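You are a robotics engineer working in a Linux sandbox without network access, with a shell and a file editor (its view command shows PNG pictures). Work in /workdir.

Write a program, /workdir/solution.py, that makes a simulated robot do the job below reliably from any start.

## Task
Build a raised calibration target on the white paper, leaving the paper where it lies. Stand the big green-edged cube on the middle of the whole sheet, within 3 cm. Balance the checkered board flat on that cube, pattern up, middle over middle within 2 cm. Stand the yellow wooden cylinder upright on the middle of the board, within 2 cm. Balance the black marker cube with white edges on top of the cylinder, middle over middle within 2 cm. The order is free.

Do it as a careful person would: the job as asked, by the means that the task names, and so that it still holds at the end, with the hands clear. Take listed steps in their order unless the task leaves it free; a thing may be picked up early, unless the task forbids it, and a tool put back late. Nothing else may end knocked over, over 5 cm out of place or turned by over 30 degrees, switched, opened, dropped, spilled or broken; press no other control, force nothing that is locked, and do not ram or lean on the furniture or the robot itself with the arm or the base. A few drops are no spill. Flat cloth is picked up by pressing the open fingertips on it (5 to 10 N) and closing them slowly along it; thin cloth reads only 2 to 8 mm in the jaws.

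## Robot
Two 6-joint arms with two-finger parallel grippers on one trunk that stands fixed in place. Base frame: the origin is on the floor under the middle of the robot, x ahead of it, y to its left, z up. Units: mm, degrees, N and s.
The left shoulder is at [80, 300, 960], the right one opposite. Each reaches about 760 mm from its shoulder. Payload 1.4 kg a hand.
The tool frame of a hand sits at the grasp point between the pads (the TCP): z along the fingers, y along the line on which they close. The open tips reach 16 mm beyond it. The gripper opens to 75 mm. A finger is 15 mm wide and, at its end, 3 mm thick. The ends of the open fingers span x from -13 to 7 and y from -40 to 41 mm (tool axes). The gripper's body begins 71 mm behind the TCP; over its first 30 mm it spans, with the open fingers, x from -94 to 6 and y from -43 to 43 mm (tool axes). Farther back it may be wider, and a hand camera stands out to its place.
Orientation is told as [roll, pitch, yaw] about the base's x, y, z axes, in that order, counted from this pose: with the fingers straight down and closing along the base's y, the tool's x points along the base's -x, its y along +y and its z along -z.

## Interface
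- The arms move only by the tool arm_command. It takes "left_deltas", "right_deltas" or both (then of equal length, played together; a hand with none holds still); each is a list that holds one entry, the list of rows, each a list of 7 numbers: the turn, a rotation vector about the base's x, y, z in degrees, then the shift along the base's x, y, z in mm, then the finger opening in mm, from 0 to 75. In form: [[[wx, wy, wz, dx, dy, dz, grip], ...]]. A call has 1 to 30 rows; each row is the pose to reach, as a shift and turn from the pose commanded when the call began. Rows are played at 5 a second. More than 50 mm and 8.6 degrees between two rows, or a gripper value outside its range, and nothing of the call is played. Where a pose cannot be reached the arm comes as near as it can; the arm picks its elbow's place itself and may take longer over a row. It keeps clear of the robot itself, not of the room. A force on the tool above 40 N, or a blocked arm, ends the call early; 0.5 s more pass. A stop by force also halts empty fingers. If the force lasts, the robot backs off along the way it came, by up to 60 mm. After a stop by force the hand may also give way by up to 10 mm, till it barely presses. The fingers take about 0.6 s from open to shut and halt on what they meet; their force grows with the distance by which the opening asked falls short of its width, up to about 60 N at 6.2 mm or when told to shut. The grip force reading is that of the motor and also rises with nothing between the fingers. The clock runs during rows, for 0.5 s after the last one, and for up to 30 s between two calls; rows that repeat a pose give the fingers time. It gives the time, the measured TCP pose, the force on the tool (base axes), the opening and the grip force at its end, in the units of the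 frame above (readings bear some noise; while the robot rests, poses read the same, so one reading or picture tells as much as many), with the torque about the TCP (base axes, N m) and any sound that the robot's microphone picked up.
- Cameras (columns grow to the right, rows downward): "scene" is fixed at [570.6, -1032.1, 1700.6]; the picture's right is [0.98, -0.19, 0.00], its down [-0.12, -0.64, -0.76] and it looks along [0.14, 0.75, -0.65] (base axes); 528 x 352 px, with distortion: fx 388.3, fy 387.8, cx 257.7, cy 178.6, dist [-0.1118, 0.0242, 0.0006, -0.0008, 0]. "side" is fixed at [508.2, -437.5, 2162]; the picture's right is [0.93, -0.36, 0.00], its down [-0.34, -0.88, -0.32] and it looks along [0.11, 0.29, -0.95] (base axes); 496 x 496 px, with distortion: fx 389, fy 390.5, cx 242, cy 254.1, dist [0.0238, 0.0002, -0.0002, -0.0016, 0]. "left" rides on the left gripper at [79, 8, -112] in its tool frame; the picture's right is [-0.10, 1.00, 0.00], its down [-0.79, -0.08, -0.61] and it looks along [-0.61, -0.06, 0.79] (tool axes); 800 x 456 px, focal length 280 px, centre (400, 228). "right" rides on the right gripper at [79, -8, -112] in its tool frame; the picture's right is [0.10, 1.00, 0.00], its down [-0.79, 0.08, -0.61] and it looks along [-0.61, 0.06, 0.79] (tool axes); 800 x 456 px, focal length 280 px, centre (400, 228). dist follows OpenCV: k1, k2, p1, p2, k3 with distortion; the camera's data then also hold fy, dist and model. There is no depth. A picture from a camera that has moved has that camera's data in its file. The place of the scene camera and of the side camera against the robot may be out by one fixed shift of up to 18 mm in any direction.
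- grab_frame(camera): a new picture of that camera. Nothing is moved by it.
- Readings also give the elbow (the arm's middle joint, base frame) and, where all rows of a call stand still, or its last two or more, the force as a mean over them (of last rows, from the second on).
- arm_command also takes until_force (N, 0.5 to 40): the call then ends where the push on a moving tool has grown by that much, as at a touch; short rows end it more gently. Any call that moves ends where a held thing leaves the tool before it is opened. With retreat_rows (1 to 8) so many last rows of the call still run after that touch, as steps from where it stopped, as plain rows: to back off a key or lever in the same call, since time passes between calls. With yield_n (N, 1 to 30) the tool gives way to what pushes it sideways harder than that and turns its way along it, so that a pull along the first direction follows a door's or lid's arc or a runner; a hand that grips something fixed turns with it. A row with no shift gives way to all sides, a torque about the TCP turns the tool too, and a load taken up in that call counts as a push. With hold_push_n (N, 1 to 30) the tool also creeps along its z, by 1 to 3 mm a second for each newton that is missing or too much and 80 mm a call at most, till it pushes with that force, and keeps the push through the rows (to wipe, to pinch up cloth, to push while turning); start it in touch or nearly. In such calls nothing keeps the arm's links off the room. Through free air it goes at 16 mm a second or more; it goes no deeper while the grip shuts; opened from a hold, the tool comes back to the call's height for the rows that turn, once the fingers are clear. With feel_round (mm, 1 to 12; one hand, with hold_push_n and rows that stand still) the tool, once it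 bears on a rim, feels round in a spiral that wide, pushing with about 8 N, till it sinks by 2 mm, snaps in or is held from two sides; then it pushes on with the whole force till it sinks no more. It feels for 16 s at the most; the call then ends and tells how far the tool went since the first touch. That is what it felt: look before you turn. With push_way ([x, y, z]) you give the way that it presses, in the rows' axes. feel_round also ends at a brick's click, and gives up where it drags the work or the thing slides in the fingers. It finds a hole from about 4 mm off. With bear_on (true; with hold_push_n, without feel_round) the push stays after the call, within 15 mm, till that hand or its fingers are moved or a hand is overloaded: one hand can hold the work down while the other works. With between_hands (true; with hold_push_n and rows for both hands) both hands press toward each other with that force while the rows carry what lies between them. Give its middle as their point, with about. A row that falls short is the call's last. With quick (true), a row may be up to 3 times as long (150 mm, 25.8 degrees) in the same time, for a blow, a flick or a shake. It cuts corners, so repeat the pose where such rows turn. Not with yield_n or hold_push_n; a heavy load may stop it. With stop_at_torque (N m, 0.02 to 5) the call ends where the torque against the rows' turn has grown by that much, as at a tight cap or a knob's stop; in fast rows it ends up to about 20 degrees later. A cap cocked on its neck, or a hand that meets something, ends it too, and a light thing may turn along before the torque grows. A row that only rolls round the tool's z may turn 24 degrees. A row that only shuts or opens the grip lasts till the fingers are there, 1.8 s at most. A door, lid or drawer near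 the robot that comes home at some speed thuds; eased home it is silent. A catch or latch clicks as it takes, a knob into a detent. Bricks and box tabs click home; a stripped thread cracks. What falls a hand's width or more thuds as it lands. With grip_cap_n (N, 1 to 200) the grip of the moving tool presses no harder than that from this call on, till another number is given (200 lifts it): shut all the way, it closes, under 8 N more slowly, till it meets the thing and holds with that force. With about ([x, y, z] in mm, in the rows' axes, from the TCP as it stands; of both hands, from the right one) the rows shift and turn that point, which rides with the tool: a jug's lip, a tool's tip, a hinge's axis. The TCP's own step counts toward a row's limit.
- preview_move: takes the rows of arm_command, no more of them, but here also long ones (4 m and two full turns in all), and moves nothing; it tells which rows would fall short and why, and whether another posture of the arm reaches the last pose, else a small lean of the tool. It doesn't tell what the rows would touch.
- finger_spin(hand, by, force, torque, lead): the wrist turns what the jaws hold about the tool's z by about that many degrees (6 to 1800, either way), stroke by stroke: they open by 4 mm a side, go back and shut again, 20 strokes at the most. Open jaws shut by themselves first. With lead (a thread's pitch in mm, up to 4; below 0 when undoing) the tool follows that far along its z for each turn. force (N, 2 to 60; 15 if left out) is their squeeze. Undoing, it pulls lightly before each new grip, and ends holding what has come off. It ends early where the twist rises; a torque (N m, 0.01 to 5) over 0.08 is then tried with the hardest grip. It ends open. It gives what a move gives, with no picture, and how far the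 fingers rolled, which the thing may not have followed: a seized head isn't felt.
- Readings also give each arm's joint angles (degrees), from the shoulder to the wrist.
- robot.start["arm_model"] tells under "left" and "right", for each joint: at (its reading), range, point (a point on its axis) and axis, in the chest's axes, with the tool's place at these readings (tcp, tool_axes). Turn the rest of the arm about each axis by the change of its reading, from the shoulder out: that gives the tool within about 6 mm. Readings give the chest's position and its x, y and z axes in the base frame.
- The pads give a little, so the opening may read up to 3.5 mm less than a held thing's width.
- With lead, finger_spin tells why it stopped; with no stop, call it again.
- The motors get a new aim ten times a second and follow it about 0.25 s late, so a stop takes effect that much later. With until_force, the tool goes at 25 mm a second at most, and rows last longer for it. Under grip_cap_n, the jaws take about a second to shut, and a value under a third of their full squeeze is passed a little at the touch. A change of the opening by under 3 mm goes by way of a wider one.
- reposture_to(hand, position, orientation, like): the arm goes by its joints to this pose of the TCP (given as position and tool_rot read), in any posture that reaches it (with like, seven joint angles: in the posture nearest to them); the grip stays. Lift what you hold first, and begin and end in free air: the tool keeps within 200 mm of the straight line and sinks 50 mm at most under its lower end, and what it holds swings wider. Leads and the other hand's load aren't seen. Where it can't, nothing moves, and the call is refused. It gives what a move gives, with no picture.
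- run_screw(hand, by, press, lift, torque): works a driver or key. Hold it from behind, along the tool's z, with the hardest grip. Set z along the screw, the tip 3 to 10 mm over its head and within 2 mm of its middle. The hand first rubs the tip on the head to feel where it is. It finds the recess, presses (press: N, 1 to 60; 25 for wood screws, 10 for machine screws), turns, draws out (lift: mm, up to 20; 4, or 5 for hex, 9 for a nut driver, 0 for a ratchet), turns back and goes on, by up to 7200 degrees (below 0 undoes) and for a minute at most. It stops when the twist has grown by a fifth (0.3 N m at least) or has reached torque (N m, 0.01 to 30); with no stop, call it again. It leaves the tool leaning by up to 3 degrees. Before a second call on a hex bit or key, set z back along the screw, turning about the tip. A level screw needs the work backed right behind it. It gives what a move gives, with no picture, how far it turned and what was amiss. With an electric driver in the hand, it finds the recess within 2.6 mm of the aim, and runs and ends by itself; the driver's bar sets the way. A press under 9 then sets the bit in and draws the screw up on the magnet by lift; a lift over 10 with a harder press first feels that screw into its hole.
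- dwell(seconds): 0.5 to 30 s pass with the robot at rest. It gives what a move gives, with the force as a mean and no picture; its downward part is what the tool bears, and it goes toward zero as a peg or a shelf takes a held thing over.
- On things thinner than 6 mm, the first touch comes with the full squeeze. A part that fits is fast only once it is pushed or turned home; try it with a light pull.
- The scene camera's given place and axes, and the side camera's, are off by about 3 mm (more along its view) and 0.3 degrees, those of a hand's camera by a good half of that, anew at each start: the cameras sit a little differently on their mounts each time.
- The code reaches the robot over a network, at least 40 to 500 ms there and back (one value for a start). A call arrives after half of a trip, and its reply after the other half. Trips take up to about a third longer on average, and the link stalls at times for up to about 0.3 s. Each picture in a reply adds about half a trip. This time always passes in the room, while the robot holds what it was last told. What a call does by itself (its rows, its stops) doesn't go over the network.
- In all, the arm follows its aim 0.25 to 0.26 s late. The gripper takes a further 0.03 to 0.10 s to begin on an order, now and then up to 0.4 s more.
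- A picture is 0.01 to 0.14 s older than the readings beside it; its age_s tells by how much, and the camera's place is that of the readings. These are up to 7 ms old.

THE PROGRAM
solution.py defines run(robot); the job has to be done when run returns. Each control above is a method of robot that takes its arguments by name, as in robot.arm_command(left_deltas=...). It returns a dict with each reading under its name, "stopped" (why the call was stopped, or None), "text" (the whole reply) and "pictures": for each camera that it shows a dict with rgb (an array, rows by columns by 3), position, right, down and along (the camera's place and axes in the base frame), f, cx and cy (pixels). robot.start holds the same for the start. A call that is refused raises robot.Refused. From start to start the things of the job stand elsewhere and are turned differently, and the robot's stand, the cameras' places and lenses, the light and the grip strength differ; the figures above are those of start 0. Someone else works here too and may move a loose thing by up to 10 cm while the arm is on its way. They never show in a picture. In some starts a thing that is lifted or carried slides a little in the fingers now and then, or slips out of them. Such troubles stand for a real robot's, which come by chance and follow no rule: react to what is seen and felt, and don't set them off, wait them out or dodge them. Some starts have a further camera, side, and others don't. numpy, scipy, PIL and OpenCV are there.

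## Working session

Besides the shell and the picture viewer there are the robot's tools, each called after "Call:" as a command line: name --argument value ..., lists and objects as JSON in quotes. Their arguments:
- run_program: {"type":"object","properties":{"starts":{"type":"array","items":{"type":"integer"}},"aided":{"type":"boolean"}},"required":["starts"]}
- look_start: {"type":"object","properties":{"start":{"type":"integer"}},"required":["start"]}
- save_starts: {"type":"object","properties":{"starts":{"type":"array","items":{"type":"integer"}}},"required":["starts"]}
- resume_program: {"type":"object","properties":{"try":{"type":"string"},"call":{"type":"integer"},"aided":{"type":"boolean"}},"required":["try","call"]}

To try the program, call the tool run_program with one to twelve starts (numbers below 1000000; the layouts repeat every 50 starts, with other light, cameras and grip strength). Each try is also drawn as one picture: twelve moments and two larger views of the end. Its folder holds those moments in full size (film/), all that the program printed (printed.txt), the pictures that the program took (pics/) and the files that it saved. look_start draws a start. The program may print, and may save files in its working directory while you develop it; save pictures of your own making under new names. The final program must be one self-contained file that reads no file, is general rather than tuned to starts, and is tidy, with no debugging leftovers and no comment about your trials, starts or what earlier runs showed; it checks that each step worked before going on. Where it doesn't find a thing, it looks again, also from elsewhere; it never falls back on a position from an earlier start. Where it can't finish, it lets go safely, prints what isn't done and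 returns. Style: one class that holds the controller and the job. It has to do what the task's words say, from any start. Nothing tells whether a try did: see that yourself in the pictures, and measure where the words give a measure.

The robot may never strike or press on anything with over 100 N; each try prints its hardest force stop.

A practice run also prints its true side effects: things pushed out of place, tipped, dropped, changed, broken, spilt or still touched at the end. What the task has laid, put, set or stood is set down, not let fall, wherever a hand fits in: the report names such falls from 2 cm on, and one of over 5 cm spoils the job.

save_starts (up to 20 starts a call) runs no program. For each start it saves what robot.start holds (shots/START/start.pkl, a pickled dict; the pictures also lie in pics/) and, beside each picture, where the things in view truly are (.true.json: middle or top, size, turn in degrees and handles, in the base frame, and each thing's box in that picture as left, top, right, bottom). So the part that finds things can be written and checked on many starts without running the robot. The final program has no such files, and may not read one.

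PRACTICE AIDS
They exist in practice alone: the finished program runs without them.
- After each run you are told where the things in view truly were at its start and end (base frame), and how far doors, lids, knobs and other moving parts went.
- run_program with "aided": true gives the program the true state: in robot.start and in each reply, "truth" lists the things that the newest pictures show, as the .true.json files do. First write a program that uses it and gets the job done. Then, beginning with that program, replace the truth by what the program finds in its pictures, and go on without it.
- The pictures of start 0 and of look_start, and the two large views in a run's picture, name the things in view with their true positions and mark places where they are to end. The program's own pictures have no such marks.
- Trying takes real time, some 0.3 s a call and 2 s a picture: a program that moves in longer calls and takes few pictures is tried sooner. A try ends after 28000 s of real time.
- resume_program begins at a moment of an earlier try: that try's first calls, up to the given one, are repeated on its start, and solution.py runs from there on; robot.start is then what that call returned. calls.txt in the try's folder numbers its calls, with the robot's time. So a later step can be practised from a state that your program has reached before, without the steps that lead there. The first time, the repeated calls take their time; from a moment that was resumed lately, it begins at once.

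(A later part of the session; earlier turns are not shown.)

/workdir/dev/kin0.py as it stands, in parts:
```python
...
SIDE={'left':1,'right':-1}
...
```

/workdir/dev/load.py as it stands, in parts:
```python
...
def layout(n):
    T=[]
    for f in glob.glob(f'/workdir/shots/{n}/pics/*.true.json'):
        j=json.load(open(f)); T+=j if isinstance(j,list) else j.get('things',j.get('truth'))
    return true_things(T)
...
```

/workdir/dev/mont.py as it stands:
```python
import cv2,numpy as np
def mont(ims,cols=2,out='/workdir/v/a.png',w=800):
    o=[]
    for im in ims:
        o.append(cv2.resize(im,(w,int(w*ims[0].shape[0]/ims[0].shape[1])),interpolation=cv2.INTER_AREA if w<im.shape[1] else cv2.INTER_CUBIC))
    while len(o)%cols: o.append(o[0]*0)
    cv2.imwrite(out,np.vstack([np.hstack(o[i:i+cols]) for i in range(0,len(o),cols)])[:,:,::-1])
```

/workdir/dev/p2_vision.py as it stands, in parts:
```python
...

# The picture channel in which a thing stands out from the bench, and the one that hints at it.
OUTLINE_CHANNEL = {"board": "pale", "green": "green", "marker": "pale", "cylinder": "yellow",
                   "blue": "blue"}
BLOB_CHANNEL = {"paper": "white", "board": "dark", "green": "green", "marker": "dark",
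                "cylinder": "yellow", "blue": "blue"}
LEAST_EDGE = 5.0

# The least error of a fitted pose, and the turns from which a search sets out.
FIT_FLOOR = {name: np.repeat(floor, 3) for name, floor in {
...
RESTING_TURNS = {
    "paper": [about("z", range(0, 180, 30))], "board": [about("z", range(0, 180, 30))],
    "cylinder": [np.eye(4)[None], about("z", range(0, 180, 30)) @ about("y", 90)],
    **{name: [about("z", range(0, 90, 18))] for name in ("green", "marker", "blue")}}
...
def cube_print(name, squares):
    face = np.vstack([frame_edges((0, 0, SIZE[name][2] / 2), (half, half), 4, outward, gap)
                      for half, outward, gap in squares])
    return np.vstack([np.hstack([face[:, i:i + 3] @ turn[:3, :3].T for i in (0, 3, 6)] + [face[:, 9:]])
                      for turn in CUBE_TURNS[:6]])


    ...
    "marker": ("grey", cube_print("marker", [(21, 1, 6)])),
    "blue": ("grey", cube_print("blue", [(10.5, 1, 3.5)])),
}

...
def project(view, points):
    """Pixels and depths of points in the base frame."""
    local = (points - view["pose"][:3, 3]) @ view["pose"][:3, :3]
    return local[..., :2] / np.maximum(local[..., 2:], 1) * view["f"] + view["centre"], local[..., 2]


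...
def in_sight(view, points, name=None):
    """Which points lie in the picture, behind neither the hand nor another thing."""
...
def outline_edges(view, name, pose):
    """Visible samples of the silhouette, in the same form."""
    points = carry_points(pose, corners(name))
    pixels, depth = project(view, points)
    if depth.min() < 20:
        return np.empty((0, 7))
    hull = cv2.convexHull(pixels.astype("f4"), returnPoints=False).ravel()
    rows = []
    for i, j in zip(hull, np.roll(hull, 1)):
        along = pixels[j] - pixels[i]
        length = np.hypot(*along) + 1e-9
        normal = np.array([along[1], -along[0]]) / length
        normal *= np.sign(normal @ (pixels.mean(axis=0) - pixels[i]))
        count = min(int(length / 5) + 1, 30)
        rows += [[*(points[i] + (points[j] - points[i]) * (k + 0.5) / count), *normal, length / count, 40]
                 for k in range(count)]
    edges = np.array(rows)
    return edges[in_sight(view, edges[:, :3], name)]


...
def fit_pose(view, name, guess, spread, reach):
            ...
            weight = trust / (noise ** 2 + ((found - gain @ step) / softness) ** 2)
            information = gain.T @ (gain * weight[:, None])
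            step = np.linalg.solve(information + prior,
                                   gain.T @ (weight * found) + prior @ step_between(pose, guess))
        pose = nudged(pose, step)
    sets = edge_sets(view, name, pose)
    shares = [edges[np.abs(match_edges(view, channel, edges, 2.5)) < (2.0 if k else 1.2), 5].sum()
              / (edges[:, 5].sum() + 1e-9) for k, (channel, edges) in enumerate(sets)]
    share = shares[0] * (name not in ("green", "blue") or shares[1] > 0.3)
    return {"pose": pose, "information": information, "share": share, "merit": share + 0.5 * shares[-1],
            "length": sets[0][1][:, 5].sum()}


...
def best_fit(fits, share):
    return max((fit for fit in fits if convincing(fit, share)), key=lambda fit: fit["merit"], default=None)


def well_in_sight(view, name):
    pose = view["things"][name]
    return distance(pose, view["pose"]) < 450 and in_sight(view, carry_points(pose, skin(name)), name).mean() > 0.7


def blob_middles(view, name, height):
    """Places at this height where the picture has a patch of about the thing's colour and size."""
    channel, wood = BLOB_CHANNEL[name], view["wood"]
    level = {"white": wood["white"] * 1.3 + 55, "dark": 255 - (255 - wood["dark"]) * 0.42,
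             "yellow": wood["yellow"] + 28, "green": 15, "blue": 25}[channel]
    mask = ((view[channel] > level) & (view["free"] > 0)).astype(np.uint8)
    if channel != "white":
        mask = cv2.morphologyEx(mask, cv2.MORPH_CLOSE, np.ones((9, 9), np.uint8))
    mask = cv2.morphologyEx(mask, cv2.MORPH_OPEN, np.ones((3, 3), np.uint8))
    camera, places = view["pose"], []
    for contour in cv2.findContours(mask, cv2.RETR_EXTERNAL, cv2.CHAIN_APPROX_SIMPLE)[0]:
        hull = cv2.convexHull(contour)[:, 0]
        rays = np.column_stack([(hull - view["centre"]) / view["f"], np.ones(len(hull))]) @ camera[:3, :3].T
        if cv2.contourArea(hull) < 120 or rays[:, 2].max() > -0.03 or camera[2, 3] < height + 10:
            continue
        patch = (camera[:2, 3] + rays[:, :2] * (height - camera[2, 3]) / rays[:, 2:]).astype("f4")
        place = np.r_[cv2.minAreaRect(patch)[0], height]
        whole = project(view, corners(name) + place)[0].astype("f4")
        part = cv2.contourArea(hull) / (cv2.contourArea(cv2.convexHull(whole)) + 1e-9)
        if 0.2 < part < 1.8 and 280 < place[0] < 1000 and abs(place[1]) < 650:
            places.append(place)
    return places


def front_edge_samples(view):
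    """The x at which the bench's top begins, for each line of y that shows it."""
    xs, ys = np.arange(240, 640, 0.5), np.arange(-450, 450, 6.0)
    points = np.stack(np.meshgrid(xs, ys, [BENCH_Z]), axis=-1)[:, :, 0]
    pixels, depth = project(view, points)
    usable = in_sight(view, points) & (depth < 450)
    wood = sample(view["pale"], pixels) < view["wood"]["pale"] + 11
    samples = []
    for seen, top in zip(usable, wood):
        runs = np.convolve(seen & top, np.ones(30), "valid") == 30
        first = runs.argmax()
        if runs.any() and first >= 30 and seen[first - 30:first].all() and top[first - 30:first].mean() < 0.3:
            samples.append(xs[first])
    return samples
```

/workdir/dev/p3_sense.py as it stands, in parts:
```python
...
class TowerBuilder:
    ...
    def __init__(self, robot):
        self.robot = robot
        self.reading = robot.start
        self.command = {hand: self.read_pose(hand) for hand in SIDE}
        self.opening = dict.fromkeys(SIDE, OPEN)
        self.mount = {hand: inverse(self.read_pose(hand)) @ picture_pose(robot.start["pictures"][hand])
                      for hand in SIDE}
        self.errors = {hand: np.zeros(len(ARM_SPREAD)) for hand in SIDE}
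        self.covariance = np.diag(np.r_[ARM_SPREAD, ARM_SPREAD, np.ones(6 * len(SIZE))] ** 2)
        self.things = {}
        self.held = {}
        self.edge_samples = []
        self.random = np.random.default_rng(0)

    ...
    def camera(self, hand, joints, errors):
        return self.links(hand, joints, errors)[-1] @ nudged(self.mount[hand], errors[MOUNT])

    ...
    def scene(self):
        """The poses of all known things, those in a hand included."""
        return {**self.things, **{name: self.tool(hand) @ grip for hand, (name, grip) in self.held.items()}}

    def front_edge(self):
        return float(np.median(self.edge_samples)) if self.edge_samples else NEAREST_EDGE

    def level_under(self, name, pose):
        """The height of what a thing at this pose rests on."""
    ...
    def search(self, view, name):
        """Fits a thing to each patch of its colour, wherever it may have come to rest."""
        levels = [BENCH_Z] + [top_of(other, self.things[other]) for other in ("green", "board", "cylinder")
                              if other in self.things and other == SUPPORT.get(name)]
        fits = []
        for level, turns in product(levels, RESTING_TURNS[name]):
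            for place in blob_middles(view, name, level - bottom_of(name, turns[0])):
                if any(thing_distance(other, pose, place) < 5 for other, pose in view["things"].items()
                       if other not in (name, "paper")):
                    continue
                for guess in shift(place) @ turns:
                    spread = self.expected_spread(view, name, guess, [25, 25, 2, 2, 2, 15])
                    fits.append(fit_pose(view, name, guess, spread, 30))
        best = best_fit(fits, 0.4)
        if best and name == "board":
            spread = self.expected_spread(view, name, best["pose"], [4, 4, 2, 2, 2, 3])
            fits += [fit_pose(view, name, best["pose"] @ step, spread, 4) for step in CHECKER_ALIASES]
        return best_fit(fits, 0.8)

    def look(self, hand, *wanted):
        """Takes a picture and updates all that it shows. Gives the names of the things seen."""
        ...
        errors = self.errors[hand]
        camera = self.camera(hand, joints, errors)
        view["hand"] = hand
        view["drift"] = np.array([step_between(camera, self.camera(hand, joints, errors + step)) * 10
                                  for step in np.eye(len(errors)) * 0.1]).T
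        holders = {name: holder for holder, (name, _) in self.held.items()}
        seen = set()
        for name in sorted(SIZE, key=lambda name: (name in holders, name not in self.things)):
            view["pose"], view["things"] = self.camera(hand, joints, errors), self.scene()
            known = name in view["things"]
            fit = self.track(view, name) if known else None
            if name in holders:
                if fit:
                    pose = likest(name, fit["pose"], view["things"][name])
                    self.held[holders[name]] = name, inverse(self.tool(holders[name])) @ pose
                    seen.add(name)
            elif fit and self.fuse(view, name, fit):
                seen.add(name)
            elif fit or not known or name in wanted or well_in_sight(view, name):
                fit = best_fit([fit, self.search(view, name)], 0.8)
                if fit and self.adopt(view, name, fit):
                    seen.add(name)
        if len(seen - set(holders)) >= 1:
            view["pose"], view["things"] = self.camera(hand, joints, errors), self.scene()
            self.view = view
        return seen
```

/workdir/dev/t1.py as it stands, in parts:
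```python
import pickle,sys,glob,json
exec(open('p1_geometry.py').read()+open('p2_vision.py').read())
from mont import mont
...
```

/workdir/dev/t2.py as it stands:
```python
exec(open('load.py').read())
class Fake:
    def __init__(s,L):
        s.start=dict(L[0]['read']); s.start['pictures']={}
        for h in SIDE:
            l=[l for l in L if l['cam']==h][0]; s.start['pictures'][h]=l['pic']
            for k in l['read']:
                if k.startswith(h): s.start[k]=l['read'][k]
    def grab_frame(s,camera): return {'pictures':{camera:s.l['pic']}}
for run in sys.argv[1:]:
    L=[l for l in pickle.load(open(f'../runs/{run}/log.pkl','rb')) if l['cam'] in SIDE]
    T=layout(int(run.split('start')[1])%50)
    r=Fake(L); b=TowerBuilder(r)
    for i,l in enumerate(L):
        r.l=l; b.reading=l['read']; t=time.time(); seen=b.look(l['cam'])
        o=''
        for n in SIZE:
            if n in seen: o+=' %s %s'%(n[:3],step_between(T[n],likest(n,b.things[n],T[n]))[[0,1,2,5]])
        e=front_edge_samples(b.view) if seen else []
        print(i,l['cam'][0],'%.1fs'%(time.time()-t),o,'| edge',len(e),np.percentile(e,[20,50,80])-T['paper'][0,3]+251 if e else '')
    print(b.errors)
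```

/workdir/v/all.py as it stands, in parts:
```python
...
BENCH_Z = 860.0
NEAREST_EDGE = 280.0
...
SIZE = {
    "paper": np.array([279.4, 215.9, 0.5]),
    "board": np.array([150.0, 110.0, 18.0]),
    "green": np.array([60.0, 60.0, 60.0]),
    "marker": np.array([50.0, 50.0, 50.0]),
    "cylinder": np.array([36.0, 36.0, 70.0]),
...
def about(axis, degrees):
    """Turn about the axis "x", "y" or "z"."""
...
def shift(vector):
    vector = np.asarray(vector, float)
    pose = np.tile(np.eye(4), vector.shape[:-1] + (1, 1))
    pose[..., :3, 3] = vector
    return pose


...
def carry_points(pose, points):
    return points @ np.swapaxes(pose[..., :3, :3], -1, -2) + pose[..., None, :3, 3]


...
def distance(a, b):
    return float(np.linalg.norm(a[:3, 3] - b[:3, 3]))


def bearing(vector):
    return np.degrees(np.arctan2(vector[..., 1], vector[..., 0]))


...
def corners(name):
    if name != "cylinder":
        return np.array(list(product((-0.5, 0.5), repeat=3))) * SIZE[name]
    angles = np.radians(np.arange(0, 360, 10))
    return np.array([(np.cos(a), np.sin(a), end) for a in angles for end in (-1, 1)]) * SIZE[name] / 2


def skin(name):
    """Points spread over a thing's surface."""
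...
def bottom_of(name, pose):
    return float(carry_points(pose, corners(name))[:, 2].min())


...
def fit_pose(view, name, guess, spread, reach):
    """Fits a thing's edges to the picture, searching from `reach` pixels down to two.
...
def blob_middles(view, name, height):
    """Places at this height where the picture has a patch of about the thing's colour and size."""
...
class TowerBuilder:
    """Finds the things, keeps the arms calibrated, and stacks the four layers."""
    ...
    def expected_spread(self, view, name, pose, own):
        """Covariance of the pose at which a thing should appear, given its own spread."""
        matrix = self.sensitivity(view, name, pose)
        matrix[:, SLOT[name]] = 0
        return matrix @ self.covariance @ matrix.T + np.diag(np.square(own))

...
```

View /workdir/v/a.png

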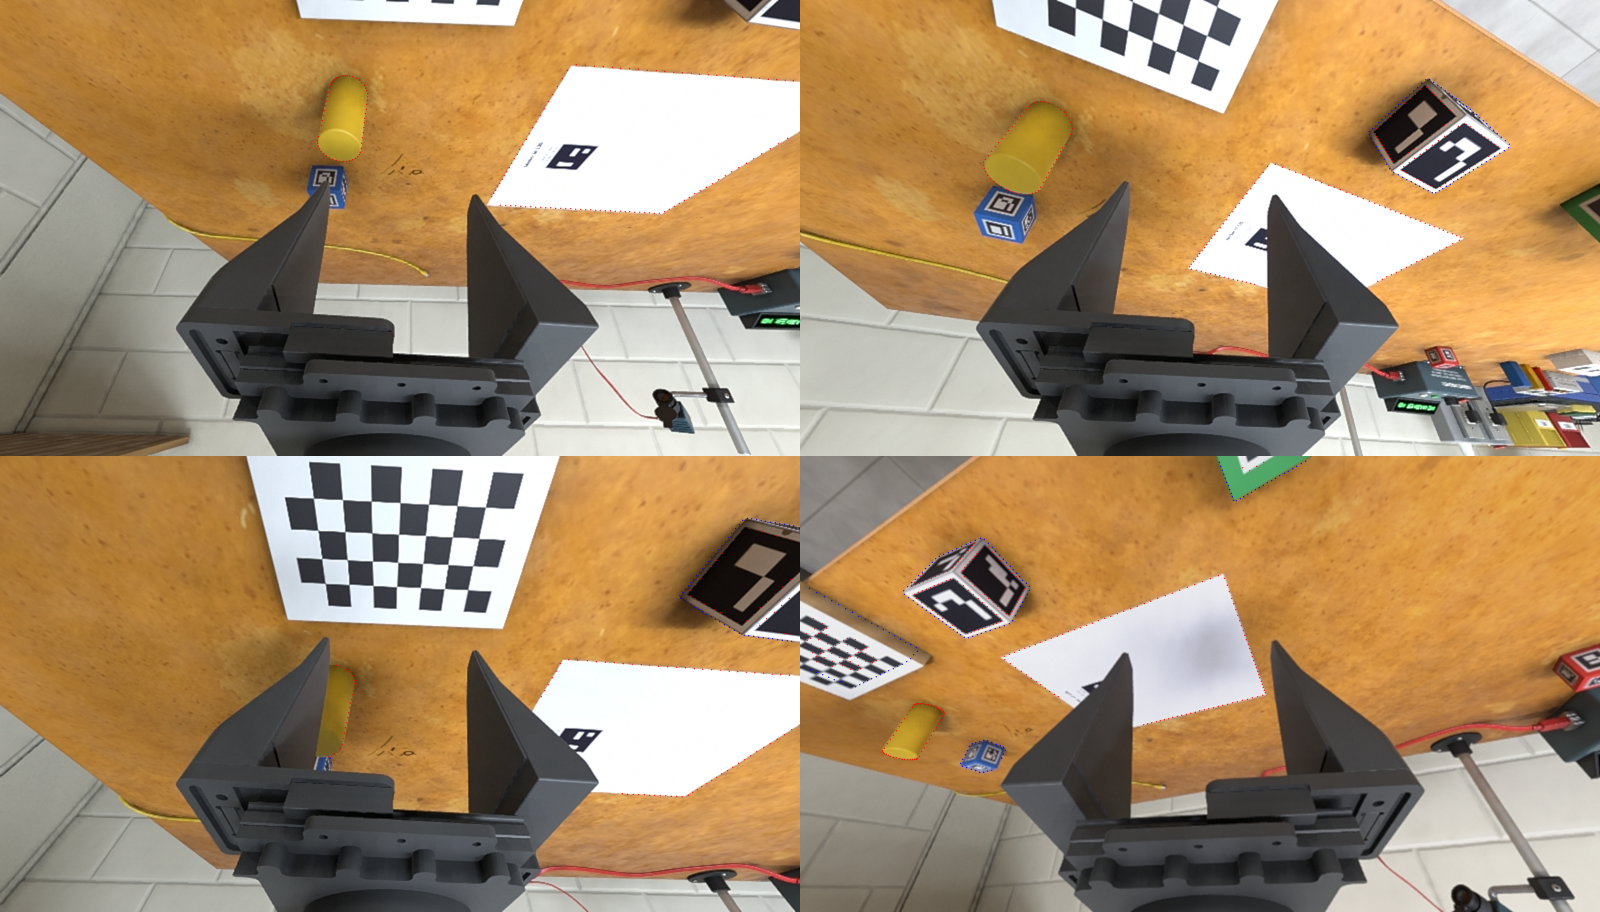

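```bash
cd /workdir/dev; python - <<'EOF'
s=open('p2_vision.py').read()
s=s.replace('''    "blue": ("grey", cube_print("blue", [(10.5, 1, 3.5)])),
''','')
s=s.replace('''"board": [about("z", range(0, 180, 30))],''','''"board": [about("z", range(0, 360, 30))],''')
s=s.replace('''    points = carry_points(pose, corners(name))
    pixels, depth = project(view, points)
    if depth.min() < 20:''','''    points = carry_points(pose, corners(name)[1::2] if name == "board" else corners(name))
    pixels, depth = project(view, points)
    if depth.min() < 20:''')
s=s.replace('''"""Visible samples of the silhouette, in the same form."""''','''"""Visible samples of the silhouette (of the board: its white top), in the same form."""''')
s=s.replace('''(name not in ("green", "blue") or shares[1] > 0.3)''','''(name != "green" or shares[1] > 0.3)''')
s=s.replace('''def well_in_sight(view, name):
    pose = view["things"][name]
    return distance(pose, view["pose"]) < 450 and in_sight(view, carry_points(pose, skin(name)), name).mean() > 0.7
''','''def part_in_sight(view, name, pose):
    return in_sight(view, carry_points(pose, skin(name)), name).mean()
''')
s=s.replace('''def front_edge_samples(view):
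    """The x at which the bench's top begins, for each line of y that shows it."""''','''def find_front_edge(view):
    """The x at which the bench's top begins, or None if the picture does not show it well."""''')
s=s.replace('''            samples.append(xs[first])
    return samples
''','''            samples.append(xs[first])
    if len(samples) < 15:
        return None
    edge = np.median(samples)
    slant = (edge - view["pose"][0, 3]) / (view["pose"][2, 3] - BENCH_Z)
    agreed = np.mean(np.abs(samples - edge) < 3) > 0.7 and abs(slant) < 0.9
    return edge + VENEER * max(slant, 0) if agreed else None
''')
s=s.replace('''LEAST_EDGE = 5.0
''','''LEAST_EDGE = 5.0
VENEER = 5.0  # So far down the bench's front has the colour of its top.
''')
open('p2_vision.py','w').write(s)
s=open('p3_sense.py').read()
s=s.replace('''        return best_fit(fits, 0.8)

    def look''','''        best = best_fit(fits, 0.8)
        return best if best and part_in_sight(view, name, best["pose"]) > 0.6 else None

    def look''')
s=s.replace('''            elif fit or not known or name in wanted or well_in_sight(view, name):''','''            elif fit or not known or name in wanted or part_in_sight(view, name, self.things[name]) > 0.7:''')
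s=s.replace('''        if len(seen - set(holders)) >= 1:
            view["pose"], view["things"] = self.camera(hand, joints, errors), self.scene()
            self.view = view
        return seen''','''        view["pose"], view["things"] = self.camera(hand, joints, errors), self.scene()
        edge = find_front_edge(view) if seen - set(holders) else None
        if edge is not None and ("edge" in wanted or abs(edge - self.edge) < 8):
            self.edge = edge
            seen.add("edge")
        self.view = view
        return seen''')
s=s.replace("        self.edge_samples = []\n","        self.edge = NEAREST_EDGE\n")
s=s.replace('''    def front_edge(self):
        return float(np.median(self.edge_samples)) if self.edge_samples else NEAREST_EDGE

''','')
open('p3_sense.py','w').write(s)
s=open('t2.py').read()
s=s.replace("seen=b.look(l['cam'])","seen=b.look(l['cam'],'edge')").replace("        e=front_edge_samples(b.view) if seen else []\n","").replace("len(e),np.percentile(e,[20,50,80])-T['paper'][0,3]+251 if e else ''","'%.1f'%(b.edge-T['paper'][0,3]+251) if 'edge' in seen else ''")
open('t2.py','w').write(s)
EOF
python t2.py 004_start0 | cut -c1-220;  python t2.py 005_start14 | cut -c1-220 | head -14
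cat > t3.py <<'EOF'
exec(open('load.py').read())
for n in range(30):
    T=layout(n); xe=T['paper'][0,3]-251
    j=json.load(open(f'/workdir/shots/{n}/pics/000_scene.true.json'))['things']
    oth=[(t['name'][:9],[int(v) for v in (t.get('centre') or t.get('top'))[:2]]) for t in j if t['name'] not in ('calibration board','marker cube','wooden cylinder','paper sheet','workbench top') and t.get('size',[0])[0] not in (60,40) and (t.get('centre') or t.get('top'))[0]<850 and abs((t.get('centre') or t.get('top'))[1])<560]
    print(n,int(xe),' '.join('%s(%d,%d,%d)'%(k[:3],T[k][0,3]-xe,T[k][1,3],bearing(T[k][:3,0])) for k in SIZE if k in T),oth)
EOF
python t3.py
```

```text
0 r 0.4s  pap [-10.3   7.9   0.1   4.2] cyl [17.7  2.6 -0.1 -0. ] | edge 
1 r 0.3s  pap [0.6 3.6 0.1 2.4] cyl [17.7 -0.7 -0.1 -0. ] blu [21.1  2.7 -0.1  1.4] | edge 
2 r 0.7s  pap [10.8 -0.   0.2  0.4] mar [10.9 -0.1  0.1  0.5] cyl [16.4 -2.5 -0.2 -0. ] blu [19.1 -3.1 -0.1 -0.2] | edge 
3 r 0.2s  pap [10.7  0.4  0.2  0.4] blu [17.9 -2.8 -0.1 -0.1] | edge 
4 r 0.6s  pap [11.4 -0.2  0.3  0.1] gre [11.6  0.4 -0.1  0.1] mar [11.5  0.5  0.1  0.2] | edge 11.1
5 r 0.3s  pap [11.5 -0.9  0.3  0.2] mar [11.6 -0.6  0.2  0.3] cyl [15.3 -3.2 -0.2 -0. ] | edge 129.9
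6 l 0.7s  pap [7.1 1.3 0.2 0.3] boa [ 7.7 -0.2  0.1  0.3] mar [6.9 0.8 0.1 0.4] cyl [10.3 -1.6 -0.1  0. ] blu [12.3 -2.3 -0.2 -0.1] | edge 7.0
7 l 0.3s  pap [6.6 1.  0.2 0.2] boa [ 6.5 -0.2  0.1  0.1] mar [6.5 0.7 0.1 0.3] cyl [ 8.9 -1.9 -0.1  0. ] | edge 6.1
8 l 0.4s  pap [6.3 0.9 0.2 0.2] boa [ 6.  -0.4  0.1  0.1] mar [6.2 0.6 0.1 0.3] | edge 6.1
9 l 0.3s  pap [6.3 0.6 0.2 0.2] boa [ 6.  -0.5  0.1  0. ] cyl [ 8.5 -2.3 -0.1  0. ] blu [10.4 -3.  -0.2 -0.2] | edge 
10 l 0.4s  pap [6.3 0.4 0.2 0.2] boa [ 5.9 -0.4  0.2  0. ] mar [6.3 0.4 0.  0.3] cyl [ 8.4 -2.5 -0.1  0. ] | edge 5.6
11 l 0.3s  pap [5.8 1.8 0.2 0.3] cyl [ 8.7 -1.7 -0.1  0. ] blu [10.9 -2.1 -0.3  0.6] | edge 
12 l 0.4s  pap [6.2 1.8 0.2 0.2] boa [6.  0.5 0.3 0.1] gre [ 5.4  2.1 -0.1  0.5] mar [6.1 1.3 0.  0.3] cyl [ 8.6 -1.6 -0.2  0. ] | edge 5.9
13 r 0.3s  pap [6.3 1.8 0.2 0.3] gre [ 5.5  1.7 -0.1  0.5] | edge 7.0
14 l 0.3s  pap [6.3 1.9 0.3 0.3] boa [6.4 0.4 0.3 0.2] cyl [ 9.  -1.6 -0.2 -0. ] blu [11.  -2.  -0.3  0.8] | edge 
15 r 0.3s  pap [6.2 1.8 0.3 0.3] gre [ 5.5  1.8 -0.2  0.5] | edge 7.0
16 r 0.3s  pap [6.1 1.7 0.3 0.3] gre [ 5.5  1.7 -0.2  0.5] | edge 7.0
17 r 0.3s  pap [6.  1.7 0.3 0.3] gre [ 5.6  1.6 -0.2  0.5] | edge 7.5
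{'left': array([ 0.1,  0.3,  0.3,  0.4,  1.3,  1.7,  6.5, -1.7, -0.8,  0.1, -0.5,  0. ,  0.5,  0. , -0.7,  0. ,  0. , -0. , -0. , -0. , -0. , -0. , -0. ,  0. ]), 'right': array([ 0.1,  0. , -0.3, -2.9, -1. , -3.8, -6.4, 
0 l 0.3s  blu [12.  -9.   0.  -1.2] | edge 
1 l 0.2s  gre [-7.9 -4.1 -0.  -2. ] | edge 
2 l 0.3s  gre [-7.1 -2.1 -0.   0.2] | edge 
3 l 0.2s  pap [-5.5 -0.9 -0.   0.4] gre [-6.  -3.   0.   0.2] | edge 
4 l 0.5s  mar [-11.9  -8.5   0.1  -0.7] | edge -11.5
5 l 0.8s  pap [-11.2  -6.8  -0.   -0.2] boa [-11.3  -8.    0.   -0.1] mar [-9.6 -5.9 -0.  -0.6] cyl [-8.6 -8.8 -0.  -0. ] | edge -10.6
6 l 0.2s  pap [-11.1  -5.6  -0.   -0. ] gre [-9.5 -5.7  0.  -0.1] | edge 
7 l 0.3s  pap [-11.2  -5.4  -0.   -0. ] gre [-9.7 -5.8  0.  -0.1] | edge 
8 l 0.4s  pap [-11.5  -5.8  -0.   -0.1] boa [-11.6  -6.8   0.1  -0.3] | edge 
9 l 0.5s  pap [-11.1  -5.4   0.   -0.1] mar [-10.   -5.3  -0.   -0.6] | edge -10.4
10 l 0.3s  pap [-11.   -5.3   0.   -0. ] gre [-9.2 -5.6  0.1 -0.2] | edge 
11 l 0.6s  pap [-11.1  -5.1   0.   -0. ] boa [-11.3  -6.1   0.   -0.2] mar [-10.   -5.1  -0.   -0.6] | edge -10.3
12 l 0.3s  boa [-11.3  -6.    0.1  -0.3] cyl [-9.4 -6.  -0.   0. ] | edge 
13 l 0.3s  pap [-10.9  -4.9   0.    0. ] gre [-9.4 -5.1  0.1 -0.1] | edge 
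0 379 pap(251,20,-92) boa(47,-257,-90) gre(39,218,4) mar(58,-31,-5) cyl(171,-310,-117) blu(294,-350,-90) []
1 379 pap(251,-30,-92) boa(102,-282,-90) gre(221,204,48) mar(34,80,-168) cyl(287,-239,23) blu(285,-400,-90) []
2 379 pap(251,20,-92) boa(102,-319,-90) gre(104,290,101) mar(100,11,-169) cyl(274,-178,151) blu(288,-350,-90) []
3 379 pap(251,20,-92) boa(115,-307,-90) gre(151,232,-151) mar(67,-8,-11) cyl(214,-169,71) blu(279,-350,-90) []
4 379 pap(251,20,-92) boa(61,-312,-90) gre(151,264,-136) mar(101,-4,137) cyl(250,-268,130) blu(282,-350,-90) []
5 329 pap(251,-30,-92) boa(58,-173,-90) gre(171,190,19) mar(69,104,91) cyl(428,-225,161) blu(335,-425,-90) []
6 379 pap(251,-30,-92) boa(65,-370,-90) gre(149,220,-108) mar(35,159,-23) cyl(182,-341,-126) blu(291,-400,-90) []
7 479 pap(251,120,-92) boa(104,-249,-90) gre(79,283,-119) mar(87,170,-40) cyl(258,-51,-26) blu(296,-250,-90) []
8 379 pap(251,20,-92) boa(109,-312,-90) gre(158,206,47) mar(68,18,40) cyl(338,-167,101) blu(305,-350,-90) []
9 379 pap(251,20,-92) boa(41,-353,-90) gre(206,303,84) mar(24,-25,-78) cyl(170,-250,114) blu(288,-350,-90) []
10 329 pap(251,-30,-92) boa(170,-292,-90) gre(104,304,52) mar(76,-62,69) cyl(410,-200,17) blu(308,-400,-90) []
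11 379 pap(251,20,-92) boa(235,-288,-90) gre(218,205,-65) mar(57,105,154) cyl(278,-149,-86) blu(335,-373,-90) []
12 379 pap(251,20,-92) boa(63,-366,-90) gre(76,260,-130) mar(97,-1,171) cyl(306,-256,73) blu(287,-350,-90) []
13 329 pap(251,-30,-92) boa(126,-342,-90) gre(81,228,-1) mar(97,92,81) cyl(284,-256,70) blu(293,-400,-90) []
14 379 pap(251,20,-92) boa(164,-305,-90) gre(142,372,11) mar(29,-23,-84) cyl(240,-175,162) blu(297,-350,-90) []
15 379 pap(251,20,-92) boa(120,-348,-90) gre(109,375,-99) mar(47,20,-64) cyl(311,-227,-162) blu(300,-350,-90) []
16 379 pap(251,-80,-92) boa(78,-248,-90) gre(41,271,-160) mar(108,16,-14) cyl(280,-289,-144) blu(275,-450,-90) []
17 379 pap(251,-80,-92) boa(63,-420,-90) gre(37,254,-96) mar(77,-1,83) cyl(263,-393,48) blu(281,-450,-90) []
18 379 pap(251,-80,-92) boa(156,-358,-90) gre(126,274,-136) mar(104,-31,-150) cyl(299,-298,-160) blu(296,-450,-90) []
19 479 pap(251,-80,-92) boa(77,-188,-90) gre(51,237,-105) mar(26,42,110) cyl(272,-283,127) blu(305,-450,-90) []
20 379 pap(251,70,-92) boa(47,-136,-90) gre(82,276,-122) mar(46,90,-29) cyl(228,-226,10) blu(295,-300,-90) []Traceback (most recent call last):
  File "/workdir/dev/t3.py", line 3, in <module>
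    T=layout(n); xe=T['paper'][0,3]-251
                    ~^^^^^^^^^
KeyError: 'paper'
```

```bash
cd /workdir/dev; ls ../shots; ls ../shots/21/pics; python - <<'EOF'
exec(open('t2.py').read().split('for run in')[0])
for n in range(21,30):
    T=layout(n); print(n,' '.join('%s(%d,%d,%d)'%(k[:3],T[k][0,3],T[k][1,3],bearing(T[k][:3,0])) for k in SIZE if k in T))
L=[l for l in pickle.load(open(f'../runs/004_start0/log.pkl','rb')) if l['cam'] in SIDE]
r=Fake(L); b=TowerBuilder(r); ims=[]
for i,l in enumerate(L[:6]):
    r.l=l; b.reading=l['read']; seen=b.look(l['cam'])
v=b.view
print(blob_middles(v,'board',869),v['wood'])
for p in blob_middles(v,'board',869):
  for g in shift(p)@RESTING_TURNS['board'][0]:
    f=fit_pose(v,'board',g,b.expected_spread(v,'board',g,[25,25,2,2,2,15]),30)
    if f: print(f['pose'][:3,3],bearing(f['pose'][:3,0]),f['share'],f['merit'],f['length'],part_in_sight(v,'board',f['pose']))
EOF
```

```text
0
1
10
11
12
13
14
15
16
17
18
19
2
20
21
22
23
24
25
26
27
28
29
3
4
5
6
7
8
9
000_left.json
000_left.png
000_left.true.json
000_right.json
000_right.png
000_right.true.json
000_scene.json
000_scene.png
000_scene.true.json
000_side.json
000_side.png
000_side.true.json
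21 boa(404,-242,-90) gre(523,291,73) mar(394,195,13) cyl(711,-119,14) blu(622,-300,-90)
22 pap(630,120,-92) boa(434,-265,-90) gre(416,301,93) mar(419,109,-7) cyl(633,-149,125) blu(646,-250,-90)
23 pap(630,20,-92) boa(452,-330,-90) gre(525,258,123) mar(426,172,-117) cyl(591,-295,-68) blu(651,-350,-90)
24 pap(630,-30,-92) boa(433,-255,-90) gre(475,255,-145) mar(457,19,-42) cyl(548,-234,-130) blu(655,-400,-90)
25 pap(630,70,-92) boa(536,-250,-90) gre(621,370,129) mar(463,26,2) cyl(588,-130,-107) blu(687,-300,-90)
26 pap(580,-30,-92) boa(385,-162,-90) gre(544,170,-6) mar(430,36,18) cyl(647,-223,-114) blu(616,-400,-90)
27 pap(630,70,-92) boa(511,-257,-90) gre(549,258,-64) mar(454,145,147) cyl(608,-123,56) blu(680,-300,-90)
28 pap(630,20,-92) boa(529,-249,-90) gre(560,233,152) mar(481,86,106) cyl(642,-265,-12) blu(649,-350,-90)
29 pap(630,20,-92) boa(560,-252,-90) gre(436,236,179) mar(474,139,-115) cyl(670,-204,-118) blu(677,-350,-90)
[] {'white': 58.73887634277344, 'dark': 77.20980834960938, 'pale': 43.13426971435547, 'yellow': 84.16250610351562}
```

```bash
cd /workdir/dev; python - <<'EOF'
s=open('p2_vision.py').read()
s=s.replace('''# The picture channel in which a thing stands out from the bench, and the one that hints at it.''','''# The picture channel in which a thing stands out from the bench, and those that hint at it.''')
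s=s.replace('''BLOB_CHANNEL = {"paper": "white", "board": "dark", "green": "green", "marker": "dark",
                "cylinder": "yellow", "blue": "blue"}''','''BLOB_CHANNELS = {"paper": ["white"], "board": ["dark", "white"], "green": ["green"],
                 "marker": ["dark", "pale"], "cylinder": ["yellow"], "blue": ["blue"]}''')
s=s.replace('''def blob_middles(view, name, height):''','''def blob_middles(view, name, channel, height):''')
s=s.replace('''    channel, wood = BLOB_CHANNEL[name], view["wood"]
    level = {"white": wood["white"] * 1.3 + 55, "dark": 255 - (255 - wood["dark"]) * 0.42,
             "yellow": wood["yellow"] + 28, "green": 15, "blue": 25}[channel]''','''    wood = view["wood"]
    level = {"white": wood["white"] * 1.3 + 55, "dark": 255 - (255 - wood["dark"]) * 0.5,
             "pale": wood["pale"] + 30, "yellow": wood["yellow"] + 28, "green": 15, "blue": 25}[channel]''')
open('p2_vision.py','w').write(s)
s=open('p3_sense.py').read()
s=s.replace('''        for level, turns in product(levels, RESTING_TURNS[name]):
            for place in blob_middles(view, name, level - bottom_of(name, turns[0])):''','''        for level, turns, channel in product(levels, RESTING_TURNS[name], BLOB_CHANNELS[name]):
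            for place in blob_middles(view, name, channel, level - bottom_of(name, turns[0])):''')
s=s.replace('''        edge = find_front_edge(view) if seen - set(holders) else None
''','''        edge = find_front_edge(view) if seen - set(holders) and "board" in view["things"] else None
''')
open('p3_sense.py','w').write(s)
EOF
python t2.py 004_start0 | cut -c1-220 | head -9; python - <<'EOF'
import cv2,sys
sys.path.insert(0,'/workdir/dev')
from mont import mont
mont([cv2.imread(f'/workdir/shots/21/pics/000_{c}.png')[:,:,::-1] for c in ('scene','left')],2)
EOF
```

```text
0 r 0.3s  pap [-10.3   7.9   0.1   4.2] cyl [17.7  2.6 -0.1 -0. ] | edge 
1 r 0.5s  pap [0.6 3.6 0.1 2.4] cyl [17.7 -0.7 -0.1 -0. ] blu [21.1  2.7 -0.1  1.4] | edge 
2 r 1.5s  pap [10.8  0.   0.2  0.4] mar [10.9 -0.1  0.1  0.5] cyl [16.4 -2.5 -0.2  0. ] blu [19.1 -3.1 -0.1 -0.2] | edge 
3 r 0.1s  pap [10.7  0.4  0.2  0.4] blu [17.9 -2.8 -0.1 -0.1] | edge 
4 r 0.6s  pap [11.4 -0.2  0.3  0.1] gre [11.6  0.4 -0.1  0.2] mar [11.5  0.5  0.1  0.2] | edge 
5 r 1.2s  pap [12.   0.3  0.3  0.3] boa [12.6 -1.2  0.3  0.2] mar [12.1 -0.1 -0.   0.4] cyl [15.9 -1.9 -0.3  0. ] | edge 
6 l 0.3s  pap [7.1 2.  0.3 0.4] boa [7.9 0.  0.2 0.3] mar [7.2 1.  0.  0.5] cyl [10.6 -0.7 -0.2 -0. ] blu [12.5 -1.1 -0.2 -0. ] | edge 7.0
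7 l 0.2s  pap [6.8 1.5 0.2 0.3] boa [ 7.  -0.   0.2  0.2] mar [ 6.8  0.9 -0.   0.4] cyl [ 9.4 -1.1 -0.1  0. ] | edge 6.6
8 l 0.3s  pap [6.5 1.4 0.2 0.3] boa [ 6.7 -0.1  0.3  0.1] mar [ 6.6  0.8 -0.   0.4] | edge 6.6
```

View /workdir/v/a.png

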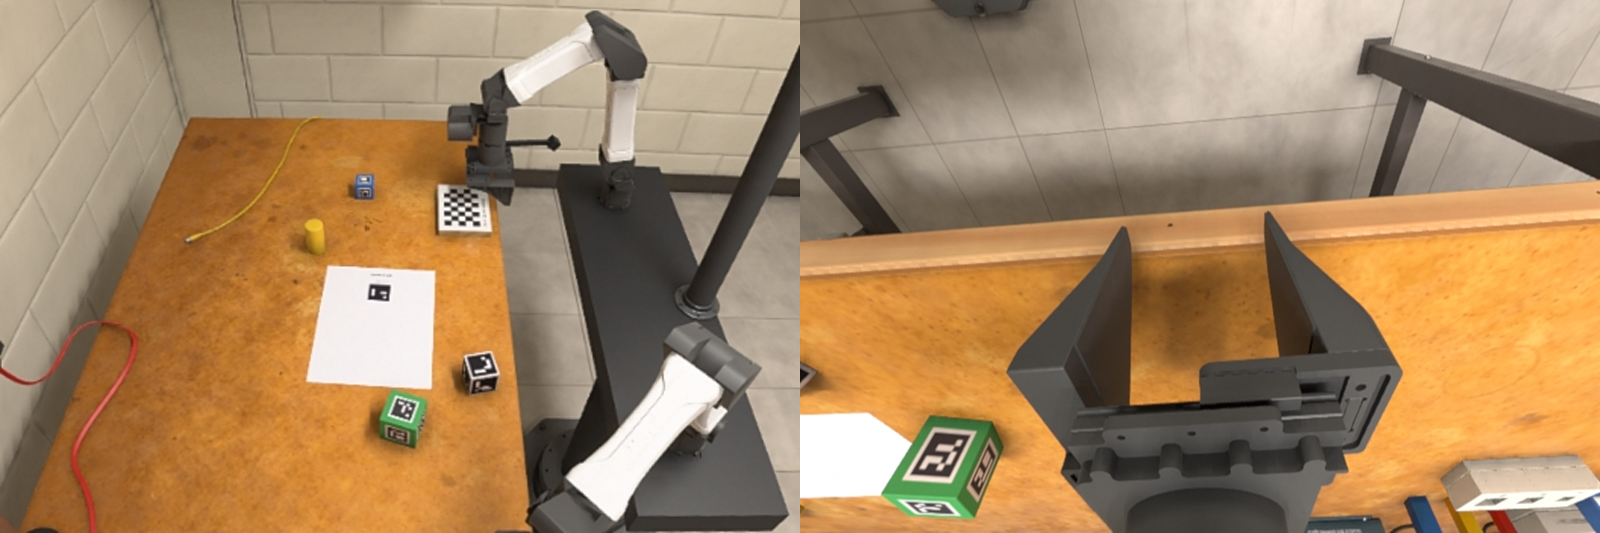

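```bash
cd /workdir/dev; python - <<'EOF'
import json,numpy as np,cv2
for n,px in ((21,(697*528/800,303*528/800)),):
    c=json.load(open(f'/workdir/shots/{n}/pics/000_scene.json')); print({k:v for k,v in c.items()})
    im=cv2.imread(f'/workdir/shots/{n}/pics/000_scene.png'); s=im.shape[1]/800
    K=np.array([[c['f'],0,c['cx']],[0,c.get('fy',c['f']),c['cy']],[0,0,1]])
    for p in ((697,303),(683,296),(712,304),(560,168),(628,530),(783,515)):
        u=cv2.undistortPoints(np.array([[p]],'f4')*s,K,np.array(c.get('dist',[0]*5)))[0,0]
        r=np.array(c['right'])*u[0]+np.array(c['down'])*u[1]+c['along']; o=np.array(c['position']); print(p,(o+r*(862-o[2])/r[2]).round())
print([t['name'] for t in json.load(open('/workdir/shots/21/pics/000_scene.true.json'))['things']])
EOF
```

```text
{'position': [516.6, 847.4, 1834.1], 'right': [-0.9993, -0.0364, 0.0], 'down': [-0.0265, 0.7267, -0.6864], 'along': [0.025, -0.686, -0.7272], 'f': 436.8, 'cx': 257.7, 'cy': 178.6, 'fy': 436.2, 'dist': [-0.1118, 0.0242, 0.0006, -0.0008, 0], 'model': 'radial', 'age_s': 0.106}
(697, 303) [-59.  -4. 862.]
(683, 296) [-35. -21. 862.]
(712, 304) [-90.  -2. 862.]
(560, 168) [ 156. -423.  862.]
(628, 530) [172. 456. 862.]
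(783, 515) [-82. 432. 862.]
['test cube', 'workbench top', 'calibration board', 'wooden cylinder', 'marker cube', 'test cube']
```

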